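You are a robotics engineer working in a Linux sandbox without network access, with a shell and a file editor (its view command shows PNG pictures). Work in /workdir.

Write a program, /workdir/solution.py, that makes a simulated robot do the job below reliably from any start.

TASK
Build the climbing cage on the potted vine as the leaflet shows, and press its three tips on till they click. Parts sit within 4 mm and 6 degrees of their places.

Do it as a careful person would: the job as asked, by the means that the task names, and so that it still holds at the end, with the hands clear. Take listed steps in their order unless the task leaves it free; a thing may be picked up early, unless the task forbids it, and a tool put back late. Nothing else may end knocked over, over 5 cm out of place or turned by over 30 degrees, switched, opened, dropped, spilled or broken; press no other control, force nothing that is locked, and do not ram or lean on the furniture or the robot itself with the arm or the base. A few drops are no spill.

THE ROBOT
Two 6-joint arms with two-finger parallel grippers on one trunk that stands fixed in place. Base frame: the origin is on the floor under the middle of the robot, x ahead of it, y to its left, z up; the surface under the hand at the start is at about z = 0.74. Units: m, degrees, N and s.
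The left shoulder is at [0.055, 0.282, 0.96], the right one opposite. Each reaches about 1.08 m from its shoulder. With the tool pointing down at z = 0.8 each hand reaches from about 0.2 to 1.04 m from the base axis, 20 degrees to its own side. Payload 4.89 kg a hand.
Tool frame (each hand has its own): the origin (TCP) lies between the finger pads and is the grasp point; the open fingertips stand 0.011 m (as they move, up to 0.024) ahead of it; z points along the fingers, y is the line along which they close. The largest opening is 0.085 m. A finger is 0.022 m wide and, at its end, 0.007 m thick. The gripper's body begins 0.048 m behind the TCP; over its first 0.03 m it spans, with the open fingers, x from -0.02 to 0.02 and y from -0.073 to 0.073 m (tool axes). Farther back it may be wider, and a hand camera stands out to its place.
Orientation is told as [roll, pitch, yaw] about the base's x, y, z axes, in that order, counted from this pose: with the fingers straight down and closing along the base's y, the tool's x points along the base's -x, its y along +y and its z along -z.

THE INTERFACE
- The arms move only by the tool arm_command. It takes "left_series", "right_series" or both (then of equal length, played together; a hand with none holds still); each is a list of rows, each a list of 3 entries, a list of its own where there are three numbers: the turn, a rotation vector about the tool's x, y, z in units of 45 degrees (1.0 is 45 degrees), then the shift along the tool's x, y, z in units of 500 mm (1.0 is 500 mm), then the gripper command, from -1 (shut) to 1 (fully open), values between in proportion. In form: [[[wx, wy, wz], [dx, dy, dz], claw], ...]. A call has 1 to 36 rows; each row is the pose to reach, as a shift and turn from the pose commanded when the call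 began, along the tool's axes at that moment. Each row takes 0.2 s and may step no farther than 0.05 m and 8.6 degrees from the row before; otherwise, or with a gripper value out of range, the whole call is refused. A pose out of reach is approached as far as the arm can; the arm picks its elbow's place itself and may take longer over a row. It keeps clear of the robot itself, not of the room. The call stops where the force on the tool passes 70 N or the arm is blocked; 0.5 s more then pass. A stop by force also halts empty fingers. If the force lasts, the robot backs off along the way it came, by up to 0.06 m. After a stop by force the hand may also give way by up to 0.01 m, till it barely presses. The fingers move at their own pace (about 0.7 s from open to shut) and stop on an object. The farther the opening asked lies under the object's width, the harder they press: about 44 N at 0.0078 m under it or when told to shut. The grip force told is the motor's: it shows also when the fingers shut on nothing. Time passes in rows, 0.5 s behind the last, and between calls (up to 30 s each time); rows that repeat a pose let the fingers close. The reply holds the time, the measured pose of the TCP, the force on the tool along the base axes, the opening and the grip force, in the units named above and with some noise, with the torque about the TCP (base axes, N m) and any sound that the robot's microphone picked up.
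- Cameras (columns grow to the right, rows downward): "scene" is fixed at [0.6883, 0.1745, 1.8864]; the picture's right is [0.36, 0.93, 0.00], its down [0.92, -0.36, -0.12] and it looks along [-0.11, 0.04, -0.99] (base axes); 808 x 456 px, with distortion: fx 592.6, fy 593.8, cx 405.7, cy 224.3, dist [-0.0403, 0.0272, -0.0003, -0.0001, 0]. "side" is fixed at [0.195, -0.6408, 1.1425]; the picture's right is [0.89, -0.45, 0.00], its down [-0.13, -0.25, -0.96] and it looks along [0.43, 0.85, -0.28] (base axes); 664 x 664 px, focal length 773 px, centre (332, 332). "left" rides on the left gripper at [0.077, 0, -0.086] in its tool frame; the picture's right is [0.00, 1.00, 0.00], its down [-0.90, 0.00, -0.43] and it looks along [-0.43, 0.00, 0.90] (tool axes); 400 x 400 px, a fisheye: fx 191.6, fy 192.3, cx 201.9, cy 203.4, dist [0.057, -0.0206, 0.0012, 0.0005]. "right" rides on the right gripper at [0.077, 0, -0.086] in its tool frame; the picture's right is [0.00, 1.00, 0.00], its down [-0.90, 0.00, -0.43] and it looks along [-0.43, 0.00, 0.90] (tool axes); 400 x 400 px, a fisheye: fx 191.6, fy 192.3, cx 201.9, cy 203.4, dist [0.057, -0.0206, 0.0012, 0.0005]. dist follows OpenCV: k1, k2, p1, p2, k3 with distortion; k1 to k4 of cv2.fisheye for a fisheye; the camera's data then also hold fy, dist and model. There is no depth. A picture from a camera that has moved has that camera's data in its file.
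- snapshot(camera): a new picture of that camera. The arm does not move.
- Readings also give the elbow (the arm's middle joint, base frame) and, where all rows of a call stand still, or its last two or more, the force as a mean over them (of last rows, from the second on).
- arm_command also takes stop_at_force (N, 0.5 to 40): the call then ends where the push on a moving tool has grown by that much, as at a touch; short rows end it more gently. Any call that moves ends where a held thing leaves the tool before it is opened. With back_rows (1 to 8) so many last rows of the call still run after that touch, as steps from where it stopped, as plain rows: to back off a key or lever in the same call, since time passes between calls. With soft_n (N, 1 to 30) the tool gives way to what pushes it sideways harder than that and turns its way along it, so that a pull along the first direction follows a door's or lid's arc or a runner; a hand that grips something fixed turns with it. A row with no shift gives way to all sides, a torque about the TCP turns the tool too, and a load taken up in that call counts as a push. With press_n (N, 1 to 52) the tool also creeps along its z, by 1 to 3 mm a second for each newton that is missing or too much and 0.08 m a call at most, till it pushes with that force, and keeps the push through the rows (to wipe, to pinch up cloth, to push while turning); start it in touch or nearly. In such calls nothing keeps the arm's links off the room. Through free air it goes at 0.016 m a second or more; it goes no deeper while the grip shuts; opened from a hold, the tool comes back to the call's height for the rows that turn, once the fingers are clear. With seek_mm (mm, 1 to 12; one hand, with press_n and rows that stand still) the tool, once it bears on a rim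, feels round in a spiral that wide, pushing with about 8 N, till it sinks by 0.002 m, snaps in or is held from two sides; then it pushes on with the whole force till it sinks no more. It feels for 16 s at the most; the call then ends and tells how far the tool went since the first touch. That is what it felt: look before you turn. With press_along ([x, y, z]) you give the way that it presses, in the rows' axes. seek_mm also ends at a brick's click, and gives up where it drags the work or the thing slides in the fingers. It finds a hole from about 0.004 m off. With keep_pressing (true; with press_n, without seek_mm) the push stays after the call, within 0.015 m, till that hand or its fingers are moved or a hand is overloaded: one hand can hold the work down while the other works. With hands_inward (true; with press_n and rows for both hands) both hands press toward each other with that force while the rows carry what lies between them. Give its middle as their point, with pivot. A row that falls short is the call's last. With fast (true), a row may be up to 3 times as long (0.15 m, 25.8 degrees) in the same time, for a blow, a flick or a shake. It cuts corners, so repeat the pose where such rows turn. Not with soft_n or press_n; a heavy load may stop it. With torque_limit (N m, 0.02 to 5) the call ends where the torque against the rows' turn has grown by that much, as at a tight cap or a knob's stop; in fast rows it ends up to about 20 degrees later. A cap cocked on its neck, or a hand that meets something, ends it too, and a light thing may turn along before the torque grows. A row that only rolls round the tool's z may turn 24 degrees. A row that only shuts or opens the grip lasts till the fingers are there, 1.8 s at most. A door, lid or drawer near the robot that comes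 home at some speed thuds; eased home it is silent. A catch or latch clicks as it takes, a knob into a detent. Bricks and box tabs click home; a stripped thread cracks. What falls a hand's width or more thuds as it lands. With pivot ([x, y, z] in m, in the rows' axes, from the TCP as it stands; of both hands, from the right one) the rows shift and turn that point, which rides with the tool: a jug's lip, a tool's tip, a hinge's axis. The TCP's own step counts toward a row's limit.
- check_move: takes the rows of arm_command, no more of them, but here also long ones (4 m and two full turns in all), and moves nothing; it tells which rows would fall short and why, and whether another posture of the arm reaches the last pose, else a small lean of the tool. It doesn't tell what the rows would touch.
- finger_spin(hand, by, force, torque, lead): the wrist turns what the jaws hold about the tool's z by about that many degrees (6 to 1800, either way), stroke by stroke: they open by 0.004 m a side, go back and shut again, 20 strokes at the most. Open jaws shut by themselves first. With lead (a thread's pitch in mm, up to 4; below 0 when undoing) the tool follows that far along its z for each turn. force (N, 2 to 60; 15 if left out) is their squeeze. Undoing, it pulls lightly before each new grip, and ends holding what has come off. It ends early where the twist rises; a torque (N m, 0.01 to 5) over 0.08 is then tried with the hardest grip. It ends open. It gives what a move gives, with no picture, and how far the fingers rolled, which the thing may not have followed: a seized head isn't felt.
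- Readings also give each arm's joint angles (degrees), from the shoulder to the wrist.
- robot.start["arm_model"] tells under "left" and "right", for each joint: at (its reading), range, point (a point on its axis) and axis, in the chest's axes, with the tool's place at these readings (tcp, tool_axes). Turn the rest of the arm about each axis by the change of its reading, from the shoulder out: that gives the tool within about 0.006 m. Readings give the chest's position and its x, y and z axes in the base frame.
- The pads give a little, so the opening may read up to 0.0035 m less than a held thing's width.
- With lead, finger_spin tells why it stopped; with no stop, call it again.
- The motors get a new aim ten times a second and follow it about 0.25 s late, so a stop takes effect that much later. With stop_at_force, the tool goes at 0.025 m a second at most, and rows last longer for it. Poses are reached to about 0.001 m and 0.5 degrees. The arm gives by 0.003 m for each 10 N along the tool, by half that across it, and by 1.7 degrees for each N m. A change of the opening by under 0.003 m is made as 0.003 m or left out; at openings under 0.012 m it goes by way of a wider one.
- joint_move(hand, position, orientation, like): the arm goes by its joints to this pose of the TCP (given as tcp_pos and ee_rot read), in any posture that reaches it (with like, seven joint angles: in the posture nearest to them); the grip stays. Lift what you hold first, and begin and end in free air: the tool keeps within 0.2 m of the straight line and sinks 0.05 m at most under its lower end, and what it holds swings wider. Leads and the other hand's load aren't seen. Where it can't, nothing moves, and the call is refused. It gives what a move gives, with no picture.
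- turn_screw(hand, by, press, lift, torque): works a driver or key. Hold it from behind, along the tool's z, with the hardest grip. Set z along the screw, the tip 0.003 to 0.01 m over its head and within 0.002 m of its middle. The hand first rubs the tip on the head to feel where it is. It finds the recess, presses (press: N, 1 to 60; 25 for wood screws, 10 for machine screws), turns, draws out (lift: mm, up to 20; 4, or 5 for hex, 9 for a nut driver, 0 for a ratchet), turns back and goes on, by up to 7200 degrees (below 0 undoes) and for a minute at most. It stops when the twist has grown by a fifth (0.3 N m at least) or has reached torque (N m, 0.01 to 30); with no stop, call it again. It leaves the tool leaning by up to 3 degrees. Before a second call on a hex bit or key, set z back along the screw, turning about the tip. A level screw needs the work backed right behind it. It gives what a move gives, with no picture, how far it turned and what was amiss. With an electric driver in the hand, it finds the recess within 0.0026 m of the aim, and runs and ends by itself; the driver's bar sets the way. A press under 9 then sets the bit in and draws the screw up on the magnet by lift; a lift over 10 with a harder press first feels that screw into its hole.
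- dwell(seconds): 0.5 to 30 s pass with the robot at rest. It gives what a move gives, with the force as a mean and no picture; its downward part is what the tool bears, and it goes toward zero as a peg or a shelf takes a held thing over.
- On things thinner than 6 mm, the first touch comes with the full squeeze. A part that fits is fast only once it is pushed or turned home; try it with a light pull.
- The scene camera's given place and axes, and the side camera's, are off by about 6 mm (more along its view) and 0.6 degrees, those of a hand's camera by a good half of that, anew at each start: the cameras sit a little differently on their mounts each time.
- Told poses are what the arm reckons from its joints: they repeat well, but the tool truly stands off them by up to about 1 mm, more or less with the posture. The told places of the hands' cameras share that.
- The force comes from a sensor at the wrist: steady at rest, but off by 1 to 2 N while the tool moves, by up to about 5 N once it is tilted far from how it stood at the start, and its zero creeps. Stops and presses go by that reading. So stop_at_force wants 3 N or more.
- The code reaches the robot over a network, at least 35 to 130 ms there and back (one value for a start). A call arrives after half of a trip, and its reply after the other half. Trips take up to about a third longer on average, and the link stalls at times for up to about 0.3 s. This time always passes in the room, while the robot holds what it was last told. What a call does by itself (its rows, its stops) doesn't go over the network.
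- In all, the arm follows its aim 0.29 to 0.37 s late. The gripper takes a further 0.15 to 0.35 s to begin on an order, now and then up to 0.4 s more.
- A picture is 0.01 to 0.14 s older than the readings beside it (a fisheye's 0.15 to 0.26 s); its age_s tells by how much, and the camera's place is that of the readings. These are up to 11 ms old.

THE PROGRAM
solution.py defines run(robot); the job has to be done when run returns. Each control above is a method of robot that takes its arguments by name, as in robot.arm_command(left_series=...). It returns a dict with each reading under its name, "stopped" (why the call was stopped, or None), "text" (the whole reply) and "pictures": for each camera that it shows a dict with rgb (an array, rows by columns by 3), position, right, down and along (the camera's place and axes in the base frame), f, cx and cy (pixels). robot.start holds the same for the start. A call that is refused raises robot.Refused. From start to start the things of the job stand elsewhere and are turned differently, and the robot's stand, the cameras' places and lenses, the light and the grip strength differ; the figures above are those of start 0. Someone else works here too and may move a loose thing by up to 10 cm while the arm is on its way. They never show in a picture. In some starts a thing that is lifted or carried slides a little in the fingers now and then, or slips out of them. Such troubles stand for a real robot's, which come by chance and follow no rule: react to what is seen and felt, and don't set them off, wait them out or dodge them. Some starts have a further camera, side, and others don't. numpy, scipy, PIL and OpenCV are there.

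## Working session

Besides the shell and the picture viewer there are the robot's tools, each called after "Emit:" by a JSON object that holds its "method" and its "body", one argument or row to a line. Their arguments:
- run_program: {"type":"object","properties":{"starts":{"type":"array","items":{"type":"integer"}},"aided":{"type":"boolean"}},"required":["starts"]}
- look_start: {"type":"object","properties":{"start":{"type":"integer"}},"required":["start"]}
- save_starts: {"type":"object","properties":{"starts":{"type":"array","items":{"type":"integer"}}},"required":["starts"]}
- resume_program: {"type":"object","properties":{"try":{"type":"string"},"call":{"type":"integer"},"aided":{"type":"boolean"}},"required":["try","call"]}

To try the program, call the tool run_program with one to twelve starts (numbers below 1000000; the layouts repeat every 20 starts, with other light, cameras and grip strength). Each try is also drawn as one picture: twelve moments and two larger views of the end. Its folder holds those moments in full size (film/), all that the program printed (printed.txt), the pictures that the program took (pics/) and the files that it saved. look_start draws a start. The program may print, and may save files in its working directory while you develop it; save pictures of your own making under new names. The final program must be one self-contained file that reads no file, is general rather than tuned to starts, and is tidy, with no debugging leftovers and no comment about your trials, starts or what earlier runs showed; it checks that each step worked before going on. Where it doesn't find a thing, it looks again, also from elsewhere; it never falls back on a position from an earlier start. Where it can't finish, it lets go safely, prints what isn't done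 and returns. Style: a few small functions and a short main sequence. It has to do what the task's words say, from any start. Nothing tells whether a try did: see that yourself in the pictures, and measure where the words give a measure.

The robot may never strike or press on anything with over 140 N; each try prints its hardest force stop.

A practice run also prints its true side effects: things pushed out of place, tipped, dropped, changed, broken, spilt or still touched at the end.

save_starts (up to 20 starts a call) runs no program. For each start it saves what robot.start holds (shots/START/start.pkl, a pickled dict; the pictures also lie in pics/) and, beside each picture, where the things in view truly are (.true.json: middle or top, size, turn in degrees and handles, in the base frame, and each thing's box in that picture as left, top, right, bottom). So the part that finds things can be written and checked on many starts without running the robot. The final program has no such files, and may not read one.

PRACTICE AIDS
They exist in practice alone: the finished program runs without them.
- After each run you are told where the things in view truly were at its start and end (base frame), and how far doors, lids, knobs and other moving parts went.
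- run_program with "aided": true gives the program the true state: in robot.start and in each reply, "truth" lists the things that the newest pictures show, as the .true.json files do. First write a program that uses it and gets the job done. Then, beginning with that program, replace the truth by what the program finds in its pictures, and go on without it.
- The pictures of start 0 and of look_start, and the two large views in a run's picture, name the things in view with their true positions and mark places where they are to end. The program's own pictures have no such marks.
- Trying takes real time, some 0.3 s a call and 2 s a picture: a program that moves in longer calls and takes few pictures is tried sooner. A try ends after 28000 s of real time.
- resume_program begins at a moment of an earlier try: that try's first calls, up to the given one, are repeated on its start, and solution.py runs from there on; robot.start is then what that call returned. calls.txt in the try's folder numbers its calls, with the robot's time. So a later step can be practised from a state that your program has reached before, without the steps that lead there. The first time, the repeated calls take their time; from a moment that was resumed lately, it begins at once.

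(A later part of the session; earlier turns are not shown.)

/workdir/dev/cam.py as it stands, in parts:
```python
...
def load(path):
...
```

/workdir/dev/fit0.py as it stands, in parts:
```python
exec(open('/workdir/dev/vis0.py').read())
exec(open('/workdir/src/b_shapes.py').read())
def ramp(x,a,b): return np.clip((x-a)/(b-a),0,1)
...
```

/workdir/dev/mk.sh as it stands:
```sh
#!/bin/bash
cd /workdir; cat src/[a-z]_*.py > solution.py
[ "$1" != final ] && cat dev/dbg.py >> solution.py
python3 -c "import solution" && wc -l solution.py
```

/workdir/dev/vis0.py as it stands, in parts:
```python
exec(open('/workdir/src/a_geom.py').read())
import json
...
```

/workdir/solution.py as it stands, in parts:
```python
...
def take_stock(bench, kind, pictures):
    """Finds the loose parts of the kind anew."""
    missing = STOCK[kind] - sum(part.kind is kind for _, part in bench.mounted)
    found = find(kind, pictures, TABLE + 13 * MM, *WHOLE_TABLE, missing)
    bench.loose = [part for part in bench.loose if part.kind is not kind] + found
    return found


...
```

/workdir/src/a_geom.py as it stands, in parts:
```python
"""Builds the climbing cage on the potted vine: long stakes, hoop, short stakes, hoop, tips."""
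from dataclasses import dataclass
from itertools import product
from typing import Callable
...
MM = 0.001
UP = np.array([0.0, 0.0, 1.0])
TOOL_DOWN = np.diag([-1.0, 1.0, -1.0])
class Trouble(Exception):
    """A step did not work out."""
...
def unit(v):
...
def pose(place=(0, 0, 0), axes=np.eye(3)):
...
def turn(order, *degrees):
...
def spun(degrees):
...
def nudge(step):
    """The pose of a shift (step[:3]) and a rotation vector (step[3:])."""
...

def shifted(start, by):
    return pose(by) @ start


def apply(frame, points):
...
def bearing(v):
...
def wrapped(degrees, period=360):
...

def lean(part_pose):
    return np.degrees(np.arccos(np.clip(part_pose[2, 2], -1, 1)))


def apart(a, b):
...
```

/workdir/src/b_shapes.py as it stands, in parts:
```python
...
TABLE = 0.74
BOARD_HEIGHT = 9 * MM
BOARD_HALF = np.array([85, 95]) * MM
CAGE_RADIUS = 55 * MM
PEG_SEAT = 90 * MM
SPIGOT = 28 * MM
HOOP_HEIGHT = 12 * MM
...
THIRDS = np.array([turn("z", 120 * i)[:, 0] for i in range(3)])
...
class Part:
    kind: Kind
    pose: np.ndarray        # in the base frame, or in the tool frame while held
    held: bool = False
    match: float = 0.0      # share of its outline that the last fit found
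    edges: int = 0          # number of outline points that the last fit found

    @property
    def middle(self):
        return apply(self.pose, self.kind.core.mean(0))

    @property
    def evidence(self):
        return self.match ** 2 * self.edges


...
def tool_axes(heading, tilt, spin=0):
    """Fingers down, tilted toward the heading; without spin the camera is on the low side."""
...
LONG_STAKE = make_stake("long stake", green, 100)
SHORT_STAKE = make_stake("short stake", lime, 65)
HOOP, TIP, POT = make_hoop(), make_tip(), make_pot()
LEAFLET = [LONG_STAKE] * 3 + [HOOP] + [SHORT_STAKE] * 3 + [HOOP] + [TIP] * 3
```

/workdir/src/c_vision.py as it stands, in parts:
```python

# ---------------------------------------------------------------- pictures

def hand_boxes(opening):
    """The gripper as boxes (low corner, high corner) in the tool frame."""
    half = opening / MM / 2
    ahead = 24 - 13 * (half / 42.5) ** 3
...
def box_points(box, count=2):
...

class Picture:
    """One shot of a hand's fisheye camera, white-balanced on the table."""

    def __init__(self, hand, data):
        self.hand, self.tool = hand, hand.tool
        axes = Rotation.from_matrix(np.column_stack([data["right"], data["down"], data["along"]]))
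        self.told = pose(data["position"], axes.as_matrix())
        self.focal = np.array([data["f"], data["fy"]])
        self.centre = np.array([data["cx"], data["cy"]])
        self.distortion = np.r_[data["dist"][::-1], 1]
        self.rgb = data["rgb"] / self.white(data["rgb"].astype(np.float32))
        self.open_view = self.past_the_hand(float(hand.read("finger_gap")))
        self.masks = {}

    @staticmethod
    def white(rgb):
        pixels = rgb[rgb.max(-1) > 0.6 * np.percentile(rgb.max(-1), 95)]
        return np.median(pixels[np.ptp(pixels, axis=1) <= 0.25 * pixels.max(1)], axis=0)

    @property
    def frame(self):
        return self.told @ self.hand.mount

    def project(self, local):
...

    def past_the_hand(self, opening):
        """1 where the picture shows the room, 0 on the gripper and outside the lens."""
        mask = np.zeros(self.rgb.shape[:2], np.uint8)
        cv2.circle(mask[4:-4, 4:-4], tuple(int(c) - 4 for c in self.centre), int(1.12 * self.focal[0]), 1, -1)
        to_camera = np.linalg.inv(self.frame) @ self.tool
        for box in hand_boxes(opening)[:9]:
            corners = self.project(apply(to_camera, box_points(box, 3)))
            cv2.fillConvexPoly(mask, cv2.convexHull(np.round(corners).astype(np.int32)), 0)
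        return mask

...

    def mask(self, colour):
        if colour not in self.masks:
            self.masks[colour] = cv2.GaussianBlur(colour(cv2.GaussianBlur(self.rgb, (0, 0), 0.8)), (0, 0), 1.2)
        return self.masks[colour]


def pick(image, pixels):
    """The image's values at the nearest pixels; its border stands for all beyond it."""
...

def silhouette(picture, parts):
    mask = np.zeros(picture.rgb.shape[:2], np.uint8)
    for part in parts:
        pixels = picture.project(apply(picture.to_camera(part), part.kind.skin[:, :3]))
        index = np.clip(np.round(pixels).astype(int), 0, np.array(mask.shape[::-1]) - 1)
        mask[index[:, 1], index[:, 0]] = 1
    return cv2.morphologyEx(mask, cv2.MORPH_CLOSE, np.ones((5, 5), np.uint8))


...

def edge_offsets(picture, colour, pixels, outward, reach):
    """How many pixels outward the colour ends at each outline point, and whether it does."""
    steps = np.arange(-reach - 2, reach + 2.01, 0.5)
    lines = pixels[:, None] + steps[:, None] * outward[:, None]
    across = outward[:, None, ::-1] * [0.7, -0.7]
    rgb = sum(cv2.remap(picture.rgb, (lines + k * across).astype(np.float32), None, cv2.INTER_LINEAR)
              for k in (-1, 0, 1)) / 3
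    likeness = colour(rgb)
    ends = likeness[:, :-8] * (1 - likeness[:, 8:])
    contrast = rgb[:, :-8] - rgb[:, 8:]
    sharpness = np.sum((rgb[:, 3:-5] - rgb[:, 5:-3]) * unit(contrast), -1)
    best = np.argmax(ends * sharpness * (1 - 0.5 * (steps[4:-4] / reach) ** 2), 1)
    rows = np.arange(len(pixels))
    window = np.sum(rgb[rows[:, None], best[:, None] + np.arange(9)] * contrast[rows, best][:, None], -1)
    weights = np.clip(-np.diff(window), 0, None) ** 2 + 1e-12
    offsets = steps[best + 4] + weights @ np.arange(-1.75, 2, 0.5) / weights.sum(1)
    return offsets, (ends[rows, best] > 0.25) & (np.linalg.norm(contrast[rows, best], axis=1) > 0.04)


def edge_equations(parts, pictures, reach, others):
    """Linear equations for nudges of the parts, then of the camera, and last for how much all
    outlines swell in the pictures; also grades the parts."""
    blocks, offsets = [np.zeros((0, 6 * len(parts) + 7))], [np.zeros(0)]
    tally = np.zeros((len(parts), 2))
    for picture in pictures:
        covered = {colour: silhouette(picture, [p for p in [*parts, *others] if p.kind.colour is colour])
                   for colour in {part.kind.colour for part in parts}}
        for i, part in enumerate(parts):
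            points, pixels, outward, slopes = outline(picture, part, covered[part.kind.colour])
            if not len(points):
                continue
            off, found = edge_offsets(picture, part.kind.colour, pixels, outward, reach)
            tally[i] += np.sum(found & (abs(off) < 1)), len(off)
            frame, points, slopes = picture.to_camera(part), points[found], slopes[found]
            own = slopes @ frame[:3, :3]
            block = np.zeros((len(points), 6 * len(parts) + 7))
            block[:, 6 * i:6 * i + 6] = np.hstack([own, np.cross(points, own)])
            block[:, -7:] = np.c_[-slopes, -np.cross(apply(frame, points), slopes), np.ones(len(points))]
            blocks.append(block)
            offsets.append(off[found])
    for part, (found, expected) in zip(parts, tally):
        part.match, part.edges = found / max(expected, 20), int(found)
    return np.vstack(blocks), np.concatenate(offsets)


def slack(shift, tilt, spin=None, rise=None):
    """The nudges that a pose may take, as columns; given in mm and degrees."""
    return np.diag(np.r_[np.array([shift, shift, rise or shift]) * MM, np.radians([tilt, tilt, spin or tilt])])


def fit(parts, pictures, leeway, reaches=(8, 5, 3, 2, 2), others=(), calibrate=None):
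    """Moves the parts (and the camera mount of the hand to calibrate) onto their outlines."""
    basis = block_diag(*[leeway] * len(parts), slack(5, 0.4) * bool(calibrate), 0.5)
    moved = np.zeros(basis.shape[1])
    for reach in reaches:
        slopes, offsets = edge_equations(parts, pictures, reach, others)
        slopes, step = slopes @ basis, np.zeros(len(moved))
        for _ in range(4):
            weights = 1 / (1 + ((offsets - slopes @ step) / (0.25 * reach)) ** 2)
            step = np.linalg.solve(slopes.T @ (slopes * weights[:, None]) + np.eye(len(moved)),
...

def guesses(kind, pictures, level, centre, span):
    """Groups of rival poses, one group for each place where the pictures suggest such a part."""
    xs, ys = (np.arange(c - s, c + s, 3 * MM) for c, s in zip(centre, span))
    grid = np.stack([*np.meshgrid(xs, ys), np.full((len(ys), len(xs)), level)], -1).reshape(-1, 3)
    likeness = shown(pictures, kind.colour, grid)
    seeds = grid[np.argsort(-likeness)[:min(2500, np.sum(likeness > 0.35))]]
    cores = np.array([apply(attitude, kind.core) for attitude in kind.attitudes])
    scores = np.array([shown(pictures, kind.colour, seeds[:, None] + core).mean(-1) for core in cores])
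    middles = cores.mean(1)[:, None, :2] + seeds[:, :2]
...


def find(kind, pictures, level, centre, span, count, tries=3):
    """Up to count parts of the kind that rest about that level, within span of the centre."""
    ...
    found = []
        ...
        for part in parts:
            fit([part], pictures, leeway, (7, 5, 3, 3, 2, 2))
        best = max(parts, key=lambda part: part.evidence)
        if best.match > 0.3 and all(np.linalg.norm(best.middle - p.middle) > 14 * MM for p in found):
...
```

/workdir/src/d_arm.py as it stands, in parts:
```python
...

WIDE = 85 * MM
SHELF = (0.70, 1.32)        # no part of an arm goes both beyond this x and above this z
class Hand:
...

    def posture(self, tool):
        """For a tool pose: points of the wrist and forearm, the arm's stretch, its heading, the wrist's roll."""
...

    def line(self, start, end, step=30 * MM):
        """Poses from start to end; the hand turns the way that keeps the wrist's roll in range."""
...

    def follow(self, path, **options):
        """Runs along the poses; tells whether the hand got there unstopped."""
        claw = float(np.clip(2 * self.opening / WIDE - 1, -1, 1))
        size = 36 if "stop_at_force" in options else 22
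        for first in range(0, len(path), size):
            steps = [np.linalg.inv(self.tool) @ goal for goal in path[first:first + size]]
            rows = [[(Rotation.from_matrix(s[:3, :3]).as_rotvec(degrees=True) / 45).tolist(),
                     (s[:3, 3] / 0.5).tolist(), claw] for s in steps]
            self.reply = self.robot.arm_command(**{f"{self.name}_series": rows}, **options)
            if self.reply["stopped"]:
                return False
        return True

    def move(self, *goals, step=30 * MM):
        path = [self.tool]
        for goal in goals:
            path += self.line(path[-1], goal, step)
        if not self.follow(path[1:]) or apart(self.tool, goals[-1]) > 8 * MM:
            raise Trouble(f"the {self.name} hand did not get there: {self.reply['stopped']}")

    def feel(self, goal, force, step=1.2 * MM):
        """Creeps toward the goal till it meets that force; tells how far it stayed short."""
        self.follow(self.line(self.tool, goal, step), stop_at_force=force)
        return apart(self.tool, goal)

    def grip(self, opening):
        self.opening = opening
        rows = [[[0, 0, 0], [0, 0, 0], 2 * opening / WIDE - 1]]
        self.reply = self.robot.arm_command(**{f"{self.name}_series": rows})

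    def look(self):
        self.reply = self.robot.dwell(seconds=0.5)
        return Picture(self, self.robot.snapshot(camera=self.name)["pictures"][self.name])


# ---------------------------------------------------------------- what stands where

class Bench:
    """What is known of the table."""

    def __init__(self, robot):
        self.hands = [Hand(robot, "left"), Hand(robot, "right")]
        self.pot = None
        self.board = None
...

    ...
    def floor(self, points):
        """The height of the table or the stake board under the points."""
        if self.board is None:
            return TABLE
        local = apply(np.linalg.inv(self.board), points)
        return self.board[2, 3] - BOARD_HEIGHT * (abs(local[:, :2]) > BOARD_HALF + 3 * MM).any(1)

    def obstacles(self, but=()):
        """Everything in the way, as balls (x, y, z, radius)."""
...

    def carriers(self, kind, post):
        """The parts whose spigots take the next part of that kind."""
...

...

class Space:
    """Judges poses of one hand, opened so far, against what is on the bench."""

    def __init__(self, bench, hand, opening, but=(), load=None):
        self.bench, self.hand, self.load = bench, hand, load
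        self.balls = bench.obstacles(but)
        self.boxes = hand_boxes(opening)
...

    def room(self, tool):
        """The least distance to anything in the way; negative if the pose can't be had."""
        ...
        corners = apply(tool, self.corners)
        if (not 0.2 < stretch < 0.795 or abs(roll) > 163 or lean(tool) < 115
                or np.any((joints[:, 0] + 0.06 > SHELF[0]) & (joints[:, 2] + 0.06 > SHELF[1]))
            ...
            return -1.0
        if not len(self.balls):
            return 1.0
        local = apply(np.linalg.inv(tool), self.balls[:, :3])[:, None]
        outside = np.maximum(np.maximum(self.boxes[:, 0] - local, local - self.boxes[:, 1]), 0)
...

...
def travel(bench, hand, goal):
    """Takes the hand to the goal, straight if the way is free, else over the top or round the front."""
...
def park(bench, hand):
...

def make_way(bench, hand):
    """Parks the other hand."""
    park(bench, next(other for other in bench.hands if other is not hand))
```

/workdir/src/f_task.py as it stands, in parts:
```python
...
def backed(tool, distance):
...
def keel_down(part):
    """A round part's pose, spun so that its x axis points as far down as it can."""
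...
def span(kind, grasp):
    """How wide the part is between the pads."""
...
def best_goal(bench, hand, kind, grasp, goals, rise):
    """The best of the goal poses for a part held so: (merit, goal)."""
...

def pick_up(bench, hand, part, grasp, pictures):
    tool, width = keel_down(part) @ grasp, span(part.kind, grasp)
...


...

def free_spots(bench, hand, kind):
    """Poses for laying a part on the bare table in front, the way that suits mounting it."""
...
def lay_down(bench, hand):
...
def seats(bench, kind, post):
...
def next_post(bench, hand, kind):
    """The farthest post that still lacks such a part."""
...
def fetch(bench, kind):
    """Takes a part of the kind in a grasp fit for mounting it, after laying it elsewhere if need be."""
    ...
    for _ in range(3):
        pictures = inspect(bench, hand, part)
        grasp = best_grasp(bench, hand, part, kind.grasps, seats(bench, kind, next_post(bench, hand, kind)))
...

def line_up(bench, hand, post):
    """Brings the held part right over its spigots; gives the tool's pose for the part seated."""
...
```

```bash
cd /workdir; python3 - <<'EOF'
s=open('src/a_geom.py').read()
s=s.replace('from dataclasses import dataclass\n','import re\nfrom copy import copy\nfrom dataclasses import dataclass\n')
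s=s.replace('''def shifted(start, by):''','''def slack(shift, tilt, spin=None, rise=None):
    """The nudges that a pose may take, as columns; given in mm and degrees."""
    return np.diag(np.r_[np.array([shift, shift, rise or shift]) * MM, np.radians([tilt, tilt, spin or tilt])])


def riding(rider, frame):
    """The matrix that turns nudges of the frame into those of a pose that rides on it."""
    seen = np.linalg.inv(rider) @ frame
    axes = seen[:3, :3]
    return np.block([[axes, np.cross(seen[:3, 3], axes.T).T], [0 * axes, axes]])


def shifted(start, by):''')
s=s.replace('''def lean(part_pose):
    return np.degrees(np.arccos(np.clip(part_pose[2, 2], -1, 1)))
''','''def lean(part_pose, against=UP):
    return np.degrees(np.arccos(np.clip(part_pose[:3, 2] @ against, -1, 1)))
''')
open('src/a_geom.py','w').write(s)

s=open('src/b_shapes.py').read()
s=s.replace("    held: bool = False\n","    holder: object = None   # the hand that holds it\n")
open('src/b_shapes.py','w').write(s)

s=open('src/c_vision.py').read()
a=s.index("class Picture"); b=s.index("    @staticmethod")
s=s[:a]+'''class Picture:
    """One shot of a hand's fisheye camera, white-balanced on the table."""

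    def __init__(self, hand, data):
        self.hand, self.tools = hand, {h: h.tool for h in (hand, hand.other)}
        axes = Rotation.from_matrix(np.column_stack([data["right"], data["down"], data["along"]]))
        self.told = pose(data["position"], axes.as_matrix())
        self.focal = np.array([data["f"], data["fy"]])
        self.centre = np.array([data["cx"], data["cy"]])
        self.distortion = np.r_[data["dist"][::-1], 1]
        self.rgb = data["rgb"] / self.white(data["rgb"].astype(np.float32))
        self.open_view = self.past([h for h in self.tools if h is hand or h.load])
        self.masks = {}

'''+s[b:]
a=s.index("    def past_the_hand"); b=s.index("    def mask(self")
s=s[:a]+'''    def past(self, hands):
        """1 where the picture shows the room, 0 on these grippers and outside the lens."""
        mask = np.zeros(self.rgb.shape[:2], np.uint8)
        cv2.circle(mask[4:-4, 4:-4], tuple(int(c) - 4 for c in self.centre), int(1.12 * self.focal[0]), 1, -1)
        for hand in hands:
            for box in hand_boxes(hand.gap)[:9]:
                corners = self.project(apply(np.linalg.inv(self.frame) @ hand.tool, box_points(box, 3)))
                cv2.fillConvexPoly(mask, cv2.convexHull(np.round(corners).astype(np.int32)), 0)
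        return mask

    def to_camera(self, part):
        return np.linalg.inv(self.frame) @ (self.tools[part.holder] @ part.pose if part.holder else part.pose)

'''+s[b:]
a=s.index("def silhouette"); b=s.index("def edge_offsets")
s=s[:a]+'''def depth_map(picture, parts):
    """How far off the parts are at each pixel; FAR where there is none."""
    depth = np.full(picture.rgb.shape[:2], FAR, np.float32)
    for part in parts:
        local = apply(picture.to_camera(part), part.kind.skin[:, :3])
        index = np.clip(np.round(picture.project(local)).astype(int), 0, np.array(depth.shape[::-1]) - 1)
        np.minimum.at(depth, (index[:, 1], index[:, 0]), np.linalg.norm(local, axis=1).astype(np.float32))
    return cv2.morphologyEx(depth, cv2.MORPH_OPEN, np.ones((5, 5), np.uint8))


def outline(picture, part, depths):
    """The part's visible outline: its points, their pixels, the outward directions in the picture,
    and how far each point moves outward there when it shifts along the camera's axes."""
    frame, skin = picture.to_camera(part), part.kind.skin
    rays = unit(skin[:, :3] + frame[:3, :3].T @ frame[:3, 3])
    grazed = skin[abs(np.sum(rays * skin[:, 3:], 1)) < 0.052]
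    local, normals = apply(frame, grazed[:, :3]), grazed[:, 3:] @ frame[:3, :3].T
    pixels = picture.project(local)
    slopes = np.stack([picture.project(local + 1e-6 * axis) - pixels for axis in np.eye(3)], -1) / 1e-6
    tangents = np.einsum("nij,nj->ni", slopes, np.cross(normals, local))
    outward = unit(tangents[:, ::-1] * [1, -1])
    outward *= np.sign(np.einsum("ni,nij,nj->n", outward, slopes, normals))[:, None]
    beside, distance = pixels + 2.5 * outward, np.linalg.norm(local, axis=1)
    clear = pick(picture.open_view, pixels) & pick(picture.open_view, beside)
    for colour, depth in depths.items():
        clear &= pick(depth, beside) == FAR if colour is part.kind.colour else pick(depth, pixels) > distance
    keep = np.flatnonzero(clear)
    keep = keep[np.unique(np.round(pixels[keep] / 1.2) @ [1, 1000], return_index=True)[1]]
    return grazed[keep, :3], pixels[keep], outward[keep], np.einsum("ni,nij->nj", outward[keep], slopes[keep])


'''+s[b:]
a=s.index("def edge_equations"); b=s.index("def guesses")
s=s[:a]+'''def edge_equations(parts, pictures, reach, others):
    """Linear equations for nudges of the parts, then of each picture's camera, and last for how
    much all outlines swell in the pictures; also grades the parts."""
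    columns, everything = 6 * (len(parts) + len(pictures)) + 1, [*parts, *others]
    blocks, offsets, tally = [np.zeros((0, columns))], [np.zeros(0)], np.zeros((len(parts), 2))
    for k, picture in enumerate(pictures, len(parts)):
        depths = {colour: depth_map(picture, [p for p in everything if p.kind.colour is colour])
                  for colour in {part.kind.colour for part in everything}}
        for i, part in enumerate(parts):
            points, pixels, outward, slopes = outline(picture, part, depths)
            if not len(points):
                continue
            off, found = edge_offsets(picture, part.kind.colour, pixels, outward, reach)
            tally[i] += np.sum(found & (abs(off) < 1)), len(off)
            frame, points, slopes = picture.to_camera(part), points[found], slopes[found]
            own, block = slopes @ frame[:3, :3], np.zeros((len(points), columns))
            block[:, 6 * i:6 * i + 6] = np.hstack([own, np.cross(points, own)])
            block[:, 6 * k:6 * k + 6] = -np.hstack([slopes, np.cross(apply(frame, points), slopes)])
            block[:, -1] = 1
            blocks.append(block)
            offsets.append(off[found])
    for part, (found, expected) in zip(parts, tally):
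        part.match, part.edges = found / max(expected, 20), int(found)
    return np.vstack(blocks), np.concatenate(offsets)


def fit(parts, pictures, leeway, reaches=(8, 5, 3, 2, 2), others=(), wobble=0.3, misplaced=0):
    """Moves the parts onto their outlines, as far as the leeway (nudges as columns) lets them.
    Each camera may be off by wobble mm, and all alike by misplaced mm: gives that common nudge."""
    pictures, common = [copy(picture) for picture in pictures], slack(misplaced, 0.08 * misplaced)
    cameras = np.c_[block_diag(*[slack(wobble, 0.08 * wobble)] * len(pictures)), np.tile(common, (len(pictures), 1))]
    basis = block_diag(leeway, cameras, 0.5)
    moved = np.zeros(basis.shape[1])
    for reach in reaches:
        slopes, offsets = edge_equations(parts, pictures, reach, others)
        slopes, step = slopes @ basis, np.zeros(len(moved))
        for _ in range(4):
            weights = 1 / (1 + ((offsets - slopes @ step) / (0.25 * reach)) ** 2)
            step = np.linalg.solve(slopes.T @ (slopes * weights[:, None]) + np.eye(len(moved)),
                                   slopes.T @ (weights * offsets) - moved)
        moved[:-1] += step[:-1]
        nudges = [nudge(row) for row in (basis @ step)[:-1].reshape(-1, 6)]
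        for part, change in zip(parts, nudges):
            part.pose = part.pose @ change
        for picture, change in zip(pictures, nudges[len(parts):]):
            picture.told = picture.told @ change
    return nudge(common @ moved[-7:-1])


'''+s[b:]
s=s.replace("# ---------------------------------------------------------------- pictures\n","# ---------------------------------------------------------------- pictures\n\nFAR = 9.0\n\n")
s=s.replace("def find(kind, pictures, level, centre, span, count, tries=3):","def find(kind, pictures, level, centre, span, count, tries=3, others=()):")
s=s.replace("fit([part], pictures, leeway, (7, 5, 3, 3, 2, 2))","fit([part], pictures, leeway, (7, 5, 3, 3, 2, 2), others)")
open('src/c_vision.py','w').write(s)

s=open('src/d_arm.py').read()
a=s.index("WIDE = 85"); b=s.index("    def posture")
s=s[:a]+'''WIDEST = 85 * MM
NARROW = 20 * MM
SHELF = (0.70, 1.32)        # no part of an arm goes both beyond this x and above this z


class Link:
    """The robot, with its newest readings and all that it has heard."""

    def __init__(self, robot):
        self.robot, self.reply, self.heard = robot, robot.start, []

    def ask(self, control, **arguments):
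        try:
            reply = getattr(self.robot, control)(**arguments)
        except self.robot.Refused as refusal:
            raise Trouble(f"{control} was refused: {refusal}") from refusal
        self.reply = {**self.reply, **reply}
        self.heard += re.findall(r"heard: (.*)", reply["text"])
        return reply


class Hand:
    def __init__(self, link, name):
        self.link, self.name = link, name
        self.side = 1 if name == "left" else -1
        self.base = np.add(link.reply["chest position"], link.reply["arm_model"][name]["point"][0])
        self.rest = pose([0.40, 0.09 + 0.42 * self.side, 1.08], tool_axes(0, 0))
        self.mount = np.eye(4)
        self.opening = NARROW
        self.load = self.other = None

    def read(self, what):
        return np.array(self.link.reply[f"{self.name}_{what}"])

    @property
    def tool(self):
        return pose(self.read("tcp_pos"), turn("xyz", self.read("ee_rot")) @ TOOL_DOWN)

    @property
    def gap(self):
        return float(self.read("finger_gap"))

    def body(self):
        """The hand and forearm as balls (x, y, z, radius)."""
        grip = np.array([(0, y, z, r) for y, z, r in ((12, 5, 22), (-12, 5, 22), (30, -45, 35), (-30, -45, 35),
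                                                      (0, -100, 55), (0, -160, 55))] + [(80, 0, -105, 30)]) * MM
        joints = self.posture(self.tool)[0]
        return np.r_[np.c_[apply(self.tool, grip[:, :3]), grip[:, 3]], np.c_[joints, np.full(len(joints), 0.065)]]

'''+s[b:]
a=s.index("    def follow"); b=s.index("# ---------------------------------------------------------------- what stands")
s=s[:a]+'''    def follow(self, path, **options):
        """Runs along the poses; tells whether the hand got there unstopped."""
        size = 36 if options else 22
        for first in range(0, len(path), size):
            steps = [np.linalg.inv(self.tool) @ goal for goal in path[first:first + size]]
            rows = [[(Rotation.from_matrix(s[:3, :3]).as_rotvec(degrees=True) / 45).tolist(),
                     (s[:3, 3] / 0.5).tolist(), 2 * self.opening / WIDEST - 1] for s in steps]
            if self.link.ask("arm_command", **{f"{self.name}_series": rows}, **options)["stopped"]:
                return False
        return True

    def move(self, *goals, step=30 * MM):
        path = [self.tool]
        for goal in goals:
            path += self.line(path[-1], goal, step)
        if not self.follow(path[1:]) or apart(self.tool, goals[-1]) > 8 * MM:
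            raise Trouble(f"the {self.name} hand did not get there: {self.link.reply['stopped']}")

    def feel(self, goal, force, step=1.2 * MM):
        """Creeps toward the goal till it meets that force; tells how far it stayed short."""
        self.follow(self.line(self.tool, goal, step), stop_at_force=force)
        return apart(self.tool, goal)

    def press_down(self, force):
        self.follow([self.tool] * 10, press_n=force, press_along=(-self.tool[2, :3]).tolist())

    def grip(self, opening):
        self.opening = opening
        self.follow([self.tool])

    def snapshot(self):
        return Picture(self, self.link.ask("snapshot", camera=self.name)["pictures"][self.name])

    def look(self):
        self.link.ask("dwell", seconds=0.5)
        return self.snapshot()


'''+s[b:]
s=s.replace('''        self.hands = [Hand(robot, "left"), Hand(robot, "right")]
''','''        self.link = Link(robot)
        self.hands = left, right = Hand(self.link, "left"), Hand(self.link, "right")
        left.other, right.other = right, left
''')
s=s.replace('''        """The height of the table or the stake board under the points."""
        if self.board is None:
            return TABLE
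        local = apply(np.linalg.inv(self.board), points)
        return self.board[2, 3] - BOARD_HEIGHT * (abs(local[:, :2]) > BOARD_HALF + 3 * MM).any(1)
''','''        """The height under the points: of the table, the stake board or the things along the back."""
        if self.board is None:
            return TABLE
        local = apply(np.linalg.inv(self.board), points)
        behind = points[:, 0] - self.board[0, 3] - BOARD_HALF[0] - 60 * MM
        back = np.clip(2.7 * behind, 0, np.where(points[:, 1] > self.pot.pose[1, 3], 0.27, 0.05))
        return self.board[2, 3] - BOARD_HEIGHT * (abs(local[:, :2]) > BOARD_HALF + 3 * MM).any(1) + back
''')
a=s.index("    def carriers"); b=s.index("class Space")
s=s[:a]+'''    def home(self, kind, post, tier=None):
        """Where that part belongs by the leaflet; tier counts the parts of its kind below it."""
        if kind is HOOP:
            tier = sum(part.kind is HOOP for _, part in self.mounted) if tier is None else tier
            return self.pot.pose @ pose(HOOP_LEVELS[tier] * UP)
        return self.pot.pose @ pose(CAGE_RADIUS * THIRDS[post] + LEVELS[kind] * UP)

    def seat(self, kind, post):
        """Where that part belongs as the spigots were last seen, and how far they stand above that."""
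        if kind is LONG_STAKE:
            return self.home(kind, post), SPIGOT
        stakes = {p: part for p, part in self.mounted if part.kind.shoulder}
        tops = np.array([apply(stakes[p].pose, (stakes[p].kind.shoulder + 22 * MM) * UP) for p in range(3)])
        if kind is not HOOP:
            return pose(tops[post] + (HOOP_HEIGHT - 22 * MM) * UP), SPIGOT - HOOP_HEIGHT
        around = np.sum(((tops - tops.mean(0)) @ [1, 1j, 0]) / (THIRDS @ [1, 1j, 0]))
        return pose(tops.mean(0) - 22 * MM * UP) @ spun(np.degrees(np.angle(around))), SPIGOT

    def straighten(self):
        """Takes the mounted parts to be just where the leaflet has them."""
        for index, (post, part) in enumerate(self.mounted):
            part.pose = self.home(part.kind, post, LEAFLET[:index].count(HOOP))


'''+s[b:]
s=s.replace("self.balls = bench.obstacles(but)","self.balls = np.r_[bench.obstacles(but), hand.other.body()]")
s=s.replace('''        if not len(self.balls):
            return 1.0
''','')
s=s.replace("abs(roll) > 163","abs(roll) > 168").replace("lean(tool) < 115","lean(tool) < 112")
a=s.index("\n\ndef make_way")
s=s[:a]
open('src/d_arm.py','w').write(s)

s=open('src/b_shapes.py').read()
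s+='''HOOP_LEVELS = (190 * MM, 267 * MM)
LEVELS = {LONG_STAKE: PEG_SEAT, SHORT_STAKE: 202 * MM, TIP: 279 * MM}
'''
open('src/b_shapes.py','w').write(s)
EOF
cat > src/e_look.py <<'EOF'


# ---------------------------------------------------------------- looking round

CAMERA_PLACE = np.array([0.077, 0, -0.086])
CLEAR_SIGHT = np.array([-0.15, 0, 0.99])    # from the camera, well clear of the fingers
WHOLE_TABLE = ((0.56, 0.2), (0.32, 0.58))


def sighting(target, heading, tilt, distance):
    """The tool pose from which the camera has the target in clear sight."""
    axes = tool_axes(heading, tilt)
    return pose(target - axes @ (distance * CLEAR_SIGHT + CAMERA_PLACE), axes)


def look_at(bench, hand, target, sights, distance, count=None):
    """Pictures of the target from each sight (turn from the arm's heading, tilt) that is free."""
    park(bench, hand.other)
    hand.opening = NARROW
    space, pictures = Space(bench, hand, NARROW), []
    heading = hand.posture(pose(target, TOOL_DOWN))[2]
    for swing, tilt in sights:
        tools = (sighting(target, heading + swing, tilt, d) for d in distance + np.arange(0, 0.15, 0.02))
        tool = next((tool for tool in tools if space.room(tool) > 20 * MM and tool[2, 3] > TABLE + 0.07), None)
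        if tool is not None and len(pictures) != count:
            travel(bench, hand, tool)
            pictures.append(hand.look())
    return pictures


def locate_pot(bench):
    """Finds the pot from high up."""
    pictures = []
    for hand in bench.hands:
        park(bench, hand.other)
        for across in (0.17, 0.02):
            hand.move(pose([0.53, 0.16 + hand.side * across, 1.08], tool_axes(0, 0)))
            pictures.append(hand.look())
    found = find(POT, pictures, TABLE + 85 * MM, (0.56, 0.17), (0.28, 0.33), 1)
    if not found:
        raise Trouble("the potted vine is not to be seen")
    bench.pot = found[0]


def survey(bench, hand):
    """Pictures of the hand's side of the table."""
    targets = [np.array([0.62, bench.pot.pose[1, 3] + hand.side * across, TABLE]) for across in (0.12, 0.27, 0.40)]
    return [picture for target, sight in zip(targets, ((-35 * hand.side, 20), (0, 0), (35 * hand.side, 20)))
            for picture in look_at(bench, hand, target, [sight], 0.30)]


def take_stock(bench, kind, *picture_sets):
    """Finds the loose parts of the kind anew."""
    missing = LEAFLET[len(bench.mounted):].count(kind)
    found = distinct([part for pictures in picture_sets
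                      for part in find(kind, pictures, TABLE + 13 * MM, *WHOLE_TABLE, missing)])[:missing]
    bench.loose = [part for part in bench.loose if part.kind is not kind] + found
    return found


def calibrate(bench, hand, parts):
    """Finds how the camera sits on the hand by looking at the same parts from several sides."""
    target = np.mean([part.middle for part in parts], 0)
    sights = [(-70, 15), (-20, 45), (0, -10), (30, 45), (80, 15)]
    pictures = look_at(bench, hand, target, sights, 0.2)
    leeway = block_diag(*[slack(10, 5)] * len(parts))
    error = fit(parts, pictures, leeway, (12, 8, 6, 4, 3, 2, 2), wobble=0.1, misplaced=5)
    if len(pictures) < 4 or min(part.match for part in parts) < 0.55:
        raise Trouble(f"the {hand.name} camera's views don't agree")
    hand.mount = hand.mount @ error
    return pictures


def locate_board(bench):
    """The stake board lies under the two rows of stakes."""
    long, short = (np.mean([p.pose[:3, 3] for p in bench.loose if p.kind is kind], 0) for kind in (LONG_STAKE, SHORT_STAKE))
    bench.board = pose([*short[:2], (long[2] + short[2]) / 2]) @ spun(bearing(long - short))


def get_ready(bench):
    left, right = bench.hands
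    for hand in bench.hands:
        hand.move(hand.rest)
    locate_pot(bench)
    pictures = survey(bench, left)
    calibrate(bench, left, take_stock(bench, HOOP, pictures)[:1])
    take_stock(bench, HOOP, pictures)
    pictures = survey(bench, right)
    take_stock(bench, LONG_STAKE, pictures)
    pictures += calibrate(bench, right, take_stock(bench, SHORT_STAKE, pictures))
    take_stock(bench, LONG_STAKE, pictures)
    take_stock(bench, TIP, pictures)
    locate_board(bench)
    pictures = look_at(bench, right, bench.pot.middle, [(-45, 25), (45, 25), (0, 0)], 0.19)
    bench.pot, = find(POT, pictures, TABLE + 85 * MM, bench.pot.middle[:2], (0.09, 0.09), 1)


def inspect(bench, hand, part):
    """Looks at a loose part from close by and gives its exact pose."""
    sights = [(-40, 25), (40, 25), (0, 0), (-80, 10), (80, 10)]
    pictures = look_at(bench, hand, part.middle, sights, 0.17, 2)
    others = [p for p in bench.loose if p.kind.colour is not part.kind.colour]
    found = find(part.kind, pictures, part.middle[2] - part.kind.lift(part), part.middle[:2], (0.09, 0.09), 3, 10, others)
    found = [p for p in found if np.linalg.norm(p.middle - part.middle) < 25 * MM and p.match > 0.55]
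    if not found:
        raise Trouble(f"the {part.kind.name} is not where it was")
    part.pose, part.match = found[0].pose, found[0].match


def watch(bench, hand, target, carried):
    """Brings the hand to where its camera sees the target from beside the other hand's."""
    space = Space(bench, hand, NARROW)
    balls = bench.obstacles()
    balls = balls[np.linalg.norm(balls[:, :3] - target, axis=1) > 30 * MM]
    across = bearing(target - apply(hand.other.tool, CAMERA_PLACE))

    def worth(heading, tilt, distance):
        tool = sighting(target, heading, tilt, distance)
        sight = np.linspace(target, apply(tool, CAMERA_PLACE), 20)
        free = np.min(np.linalg.norm(sight[:, None] - balls[:, :3], axis=-1) - balls[:, 3], initial=10 * MM)
        askew = abs(abs(wrapped(heading - across)) - 100)
        return (space.merit(tool) - 100 * (space.room(tool) < 25 * MM) + 0.4 * free / MM
                - askew / 8 - distance / 0.02 - abs(tilt - 50) / 15)

    views = product(-hand.side * np.arange(-30, 106, 15), (30, 45, 58), (0.19, 0.22, 0.26))
    hand.opening = NARROW
    travel(bench, hand, sighting(target, *max(views, key=lambda view: worth(*view))))


def measure(bench, pictures, load=None, reaches=(6, 4, 3, 2, 2)):
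    """Sees where the cage and the held part are, to each other above all."""
    bench.straighten()
    cage = bench.cage()
    whole = np.vstack([riding(part.pose, bench.pot.pose) @ slack(2, 0.01, 2, 0.5) for part in cage])
    leeway = np.c_[whole, block_diag(np.zeros((6, 6)), *[slack(0.4, 0.5, 1, 0.5)] * len(bench.mounted))]
    if load:
        leeway = block_diag(leeway, in_fingers(load))
    fit(cage + [load] * bool(load), pictures, leeway, reaches, wobble=1)


def in_fingers(part):
    """The nudges that a held part may take: it can slide and swing between the pads."""
    between_pads = np.diag([3 * MM, 0.5 * MM, 3 * MM, *np.radians([0.7, 4, 0.7])])
    return riding(part.pose, pose(15 * MM * UP)) @ between_pads
EOF
python3 - <<'EOF'
s=open('/workdir/src/e_look.py').read()
s=s.replace("part.middle[2] - part.kind.lift(part)","TABLE + 13 * MM").replace("def watch(bench, hand, target, carried):","def watch(bench, hand, target):")
open('/workdir/src/e_look.py','w').write(s)
s=open('/workdir/src/c_vision.py').read()
a=s.index("        best = max(parts, key")
s=s[:a]+'''        found.append(max(parts, key=lambda part: part.evidence))
    return distinct([part for part in found if part.match > 0.3])[:count]


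def distinct(parts):
    """The parts, best seen first, without the doubles."""
    kept = []
    for part in sorted(parts, key=lambda part: -part.evidence):
        if all(np.linalg.norm(part.middle - other.middle) > 14 * MM for other in kept):
            kept.append(part)
    return kept
'''
open('/workdir/src/c_vision.py','w').write(s)

s=open('/workdir/src/f_task.py').read()
a=s.index("def pick_up"); b=s.index("def free_spots")
s=s[:a]+'''def pick_up(bench, hand, part, grasp):
    tool, width = keel_down(part) @ grasp, span(part.kind, grasp)
    hand.opening = width + 12 * MM
    travel(bench, hand, backed(tool, 50 * MM))
    seen = Part(part.kind, part.pose)
    fit([seen], [hand.look()], slack(1.5, 2), (4, 3, 2))
    if seen.match < 0.45 or np.linalg.norm(seen.middle - part.middle) > 3 * MM:
        raise Trouble(f"the {part.kind.name} is not where it was")
    hand.move(backed(tool, 20 * MM), step=10 * MM)
    reached = hand.feel(tool, 6, 2.5 * MM) < 4 * MM
    held = np.linalg.inv(hand.tool) @ keel_down(part)
    if reached:
        hand.grip(0)
    if not reached or abs(hand.gap - width) > 3.5 * MM:
        hand.grip(width + 12 * MM)
        hand.move(backed(tool, 50 * MM), step=8 * MM)
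        raise Trouble(f"the fingers missed the {part.kind.name}")
    bench.loose.remove(part)
    part.pose, part.holder, hand.load = held, hand, part
    hand.move(shifted(hand.tool, 25 * MM * UP), step=4 * MM)
    hand.move(shifted(hand.tool, 25 * MM * UP), step=10 * MM)


def holds(hand):
    return hand.load is not None and hand.gap > hand.load.kind.width - 4 * MM


def let_go(hand):
    """Opens the fingers a little and draws them back; gives the part that was held."""
    part, hand.load = hand.load, None
    part.pose, part.holder = hand.tool @ part.pose, None
    hand.grip(hand.gap + 10 * MM)
    hand.move(backed(hand.tool, 50 * MM), step=8 * MM)
    return part


'''+s[b:]
s=s.replace("pictures = inspect(bench, hand, part)","inspect(bench, hand, part)").replace("grasp, pictures)","grasp)")
a=s.index("def line_up")
s=s[:a]+'''def look_with_both(bench, hand, reaches=(6, 4, 3, 2, 2)):
    pictures = [hand.look(), hand.other.snapshot()]
    if not holds(hand):
        raise Trouble(f"the {hand.load.kind.name} slipped out")
    measure(bench, pictures, hand.load, reaches)
    if hand.load.match < 0.45:
        raise Trouble(f"the {hand.load.kind.name} can't be made out in the fingers")


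def line_up(bench, hand, post, spin):
    """Brings the held part right over its spigots; gives the tool's pose for the part seated."""
    part = hand.load
    for attempt in range(5):
        look_with_both(bench, hand, (6, 4, 3, 2, 2) if attempt else (12, 8, 6, 4, 3, 2, 2))
        seat, standing = bench.seat(part.kind, post)
        tool = seat @ spin @ np.linalg.inv(part.pose)
        now, hover = hand.tool @ part.pose, shifted(seat, (standing + 7 * MM) * UP)
        if apart(now, hover) < 2 * MM and lean(now) < 1.5:
            return tool
        hand.move(shifted(tool, (standing + 7 * MM) * UP), step=5 * MM)
    raise Trouble(f"the {part.kind.name} won't line up")


def set_on(bench, hand, post):
    """Lowers the held part onto its spigots, with the other hand's camera looking on."""
    part = hand.load
    seat, standing = bench.seat(part.kind, post)
    merit, goal = best_goal(bench, hand, part.kind, np.linalg.inv(part.pose), seats(bench, part.kind, post), 70 * MM)
    if merit == -np.inf:
        raise Trouble(f"there is no room to mount the {part.kind.name}")
    above = shifted(goal @ np.linalg.inv(part.pose), (standing + 28 * MM) * UP)
    travel(bench, hand, above)
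    watch(bench, hand.other, seat[:3, 3] + standing * UP)
    for _ in range(3):
        tool = line_up(bench, hand, post, np.linalg.inv(seat) @ goal)
        hand.move(shifted(tool, (standing + 3 * MM) * UP), step=2 * MM)
        if hand.feel(shifted(tool, -2 * MM * UP), 5) < (13 if part.kind is TIP else 7) * MM:
            return
        hand.move(shifted(tool, (standing + 7 * MM) * UP), step=4 * MM)
    raise Trouble(f"the {part.kind.name} won't go on")


def press_home(bench, hand):
    """Pushes the held tip down till it clicks."""
    heard = len(bench.link.heard)
    for force in (18, 28):
        hand.press_down(force)
        if any("snap" in sound or "click" in sound for sound in bench.link.heard[heard:]):
            return
    raise Trouble("the tip did not click")


def mount(bench, hand):
    kind = hand.load.kind
    post = next_post(bench, hand, kind)
    set_on(bench, hand, post)
    if kind is TIP:
        press_home(bench, hand)
    bench.mounted.append((post, let_go(hand)))
    measure(bench, [hand.look(), hand.other.snapshot()])


def recover(bench):
    for hand in bench.hands:
        if holds(hand):
            lay_down(bench, hand)
        hand.load, hand.opening = None, NARROW
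    surveys = [survey(bench, hand) for hand in bench.hands]
    for kind in (LONG_STAKE, SHORT_STAKE, HOOP, TIP):
        take_stock(bench, kind, *surveys)


def run(robot):
    bench = Bench(robot)
    get_ready(bench)
    troubles = 0
    while len(bench.mounted) < len(LEAFLET) and troubles < 3:
        try:
            mount(bench, fetch(bench, LEAFLET[len(bench.mounted)]))
        except Trouble:
            troubles += 1
            recover(bench)
    for hand in bench.hands:
        park(bench, hand)
'''
open('/workdir/src/f_task.py','w').write(s)
EOF
cat > dev/dbg.py <<'EOF'

# ======== debugging hooks (not part of the final program)
import pickle, sys, traceback, time as _time
np.set_printoptions(precision=1,suppress=True,linewidth=200)
_log=open('log.txt','w'); _pics=[]; _state={'calls':0}
def L(*a): print(*a,file=_log,flush=True)
def _d(p):
    return f"{p.kind.name}{'*' if p.holder else ''} {p.pose[:3,3]*1e3} lean {lean(p.pose):.1f}/{bearing(p.pose[:3,2]):.0f} m{p.match:.2f}/{p.edges}"
def _t(p): return p and (p.kind.name,p.pose.tolist(),p.holder and p.holder.name)
_ask=Link.ask
def ask(s,c,**k):
    r=_ask(s,c,**k); _state['calls']+=1
    for h in re.findall(r"heard: (.*)",r['text']): L(f'  ** heard {h} call {_state["calls"]}'); _state.setdefault('heard',[]).append(h)
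    _state['truth']=r.get('truth')
    return r
Link.ask=ask
_follow=Hand.follow
def follow(s,path,**o):
    r=_follow(s,path,**o); rep=s.link.reply; o={k:v for k,v in o.items() if k!='press_along'}
    L(f"  t{rep['time']} #{_state['calls']} {s.name[0]} n{len(path)} {o or ''} at {s.tool[:3,3]*1e3} err {(s.tool[:3,3]-path[-1][:3,3])*1e3} F{s.read('ft_force')} gap {s.gap*1e3:.1f} j6 {s.read('joint angles')[6]:.0f}",'|'+rep['stopped'][:140] if rep['stopped'] else '')
    return r
Hand.follow=follow
_pinit=Picture.__init__
def pinit(s,hand,data):
    _pinit(s,hand,data); s.no=len(_pics); _pics.append(0)
    d=dict(name=hand.name,hands={h.name:(h.tool,h.gap,bool(h.load)) for h in (hand,hand.other)},data=dict(data),mount=hand.mount.copy(),t=hand.link.reply['time'],truth=_state.get('truth'))
    with open(f'p{s.no:03d}.pkl','wb') as f: pickle.dump(d,f)
Picture.__init__=pinit
_fit=fit; _quiet=[0]; _fits=[]
def _keep(pictures,parts,before,others=()):
    _fits.append(dict(pics=[p.no for p in pictures],mounts={p.hand.name:p.hand.mount.copy() for p in pictures},parts=[_t(p) for p in parts],before=before,others=[_t(p) for p in others],grades=[(p.match,p.edges) for p in parts]))
    pickle.dump(_fits,open('fits.pkl','wb'))
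def fit(parts,pictures,*a,**k):
    before=[p.pose.copy() for p in parts]; r=_fit(parts,pictures,*a,**k)
    if not _quiet[0]:
        _keep(pictures,parts,before,a[2] if len(a)>2 else k.get('others',()))
        mv=lambda p,b:f"moved {(p.pose[:3,3]-b[:3,3])*1e3} {lean(p.pose,b[:3,2]):.1f}deg"
        if len(parts)==1: L(f' fit#{len(_fits)-1}',[q.no for q in pictures],_d(parts[0]),mv(parts[0],before[0]))
        else: L(f' fit#{len(_fits)-1}',[q.no for q in pictures],f'{parts[0].pose[:3,3]*1e3}',' '.join(f'{p.match:.2f}/{p.edges}' for p in parts[:-1]),'|',_d(parts[-1]),mv(parts[-1],before[-1]))
        if k.get('misplaced'): L(' mount',r[:3,3]*1e3,Rotation.from_matrix(r[:3,:3]).as_rotvec(degrees=True))
    return r
_find=find
def find(kind,pictures,*a,**k):
    _quiet[0]+=1
    try: r=_find(kind,pictures,*a,**k)
    finally: _quiet[0]-=1
    _keep(pictures,r,None)
    L(f' find#{len(_fits)-1}',kind.name,[q.no for q in pictures],'; '.join(_d(p)[len(kind.name):] for p in r)); return r
def _save(b):
    st=dict(start={k:b.link.reply[k] for k in ('arm_model','chest position')},pot=_t(b.pot),board=None if b.board is None else b.board.tolist(),loose=[_t(p) for p in b.loose],
        mounted=[(q,_t(p)) for q,p in b.mounted],hands=[(h.mount.tolist(),h.opening,_t(h.load)) for h in b.hands])
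    pickle.dump(st,open(f's{_state["calls"]:04d}.pkl','wb'))
def _wrap(name):
    f=globals()[name]
    def g(*a,**k):
        L('==',name,f'#{_state["calls"]}',*[x.name if isinstance(x,(Kind,Hand)) else _d(x) for x in a if isinstance(x,(Kind,Hand,Part))])
        if a and isinstance(a[0],Bench):
            _state['bench']=a[0]
            if name in ('fetch','mount','recover'): _save(a[0])
        try: return f(*a,**k)
        except Trouble as e:
            if not getattr(e,'said',0): L('!! TROUBLE',name,e); _state.setdefault('tr',[]).append(f"#{_state['calls']} {str(e)[:70]}"); e.said=1
            raise
    globals()[name]=g
for _n in ('get_ready','locate_pot','calibrate','fetch','inspect','pick_up','lay_down','mount','let_go','recover','press_home','find_cage','search'):
    if _n in globals(): _wrap(_n)
_run=run
def run(robot):
    try: _run(robot)
    except Exception: L(traceback.format_exc()); print('EXC',traceback.format_exc()[-120:])
    finally:
        print('troubles',_state.get('tr'),'heard',_state.get('heard'),'mounted',len(_state['bench'].mounted),'cpu',round(_time.process_time()))
EOF
cat > dev/lg.sh <<'EOF'
#!/bin/bash
# short view of a run's log: lg.sh run [from-pattern]
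d=$(ls -d /workdir/runs/$1* | tail -1)
grep -v "^  t.* [lr] n[0-9]*  at.*j6 -\?[0-9]* $" $d/log.txt | grep -v '^  File\|^    ' | sed -n "/${2:-.}/,\$p" | cut -c1-${W:-260} | ${H:-tail} -${N:-70}
EOF
dev/mk.sh; python3 -m pyflakes solution.py 2>/dev/null | head; python3 -c "import numpy; print(numpy.__version__)"
```

```text
1151 solution.py
2.3.5
```

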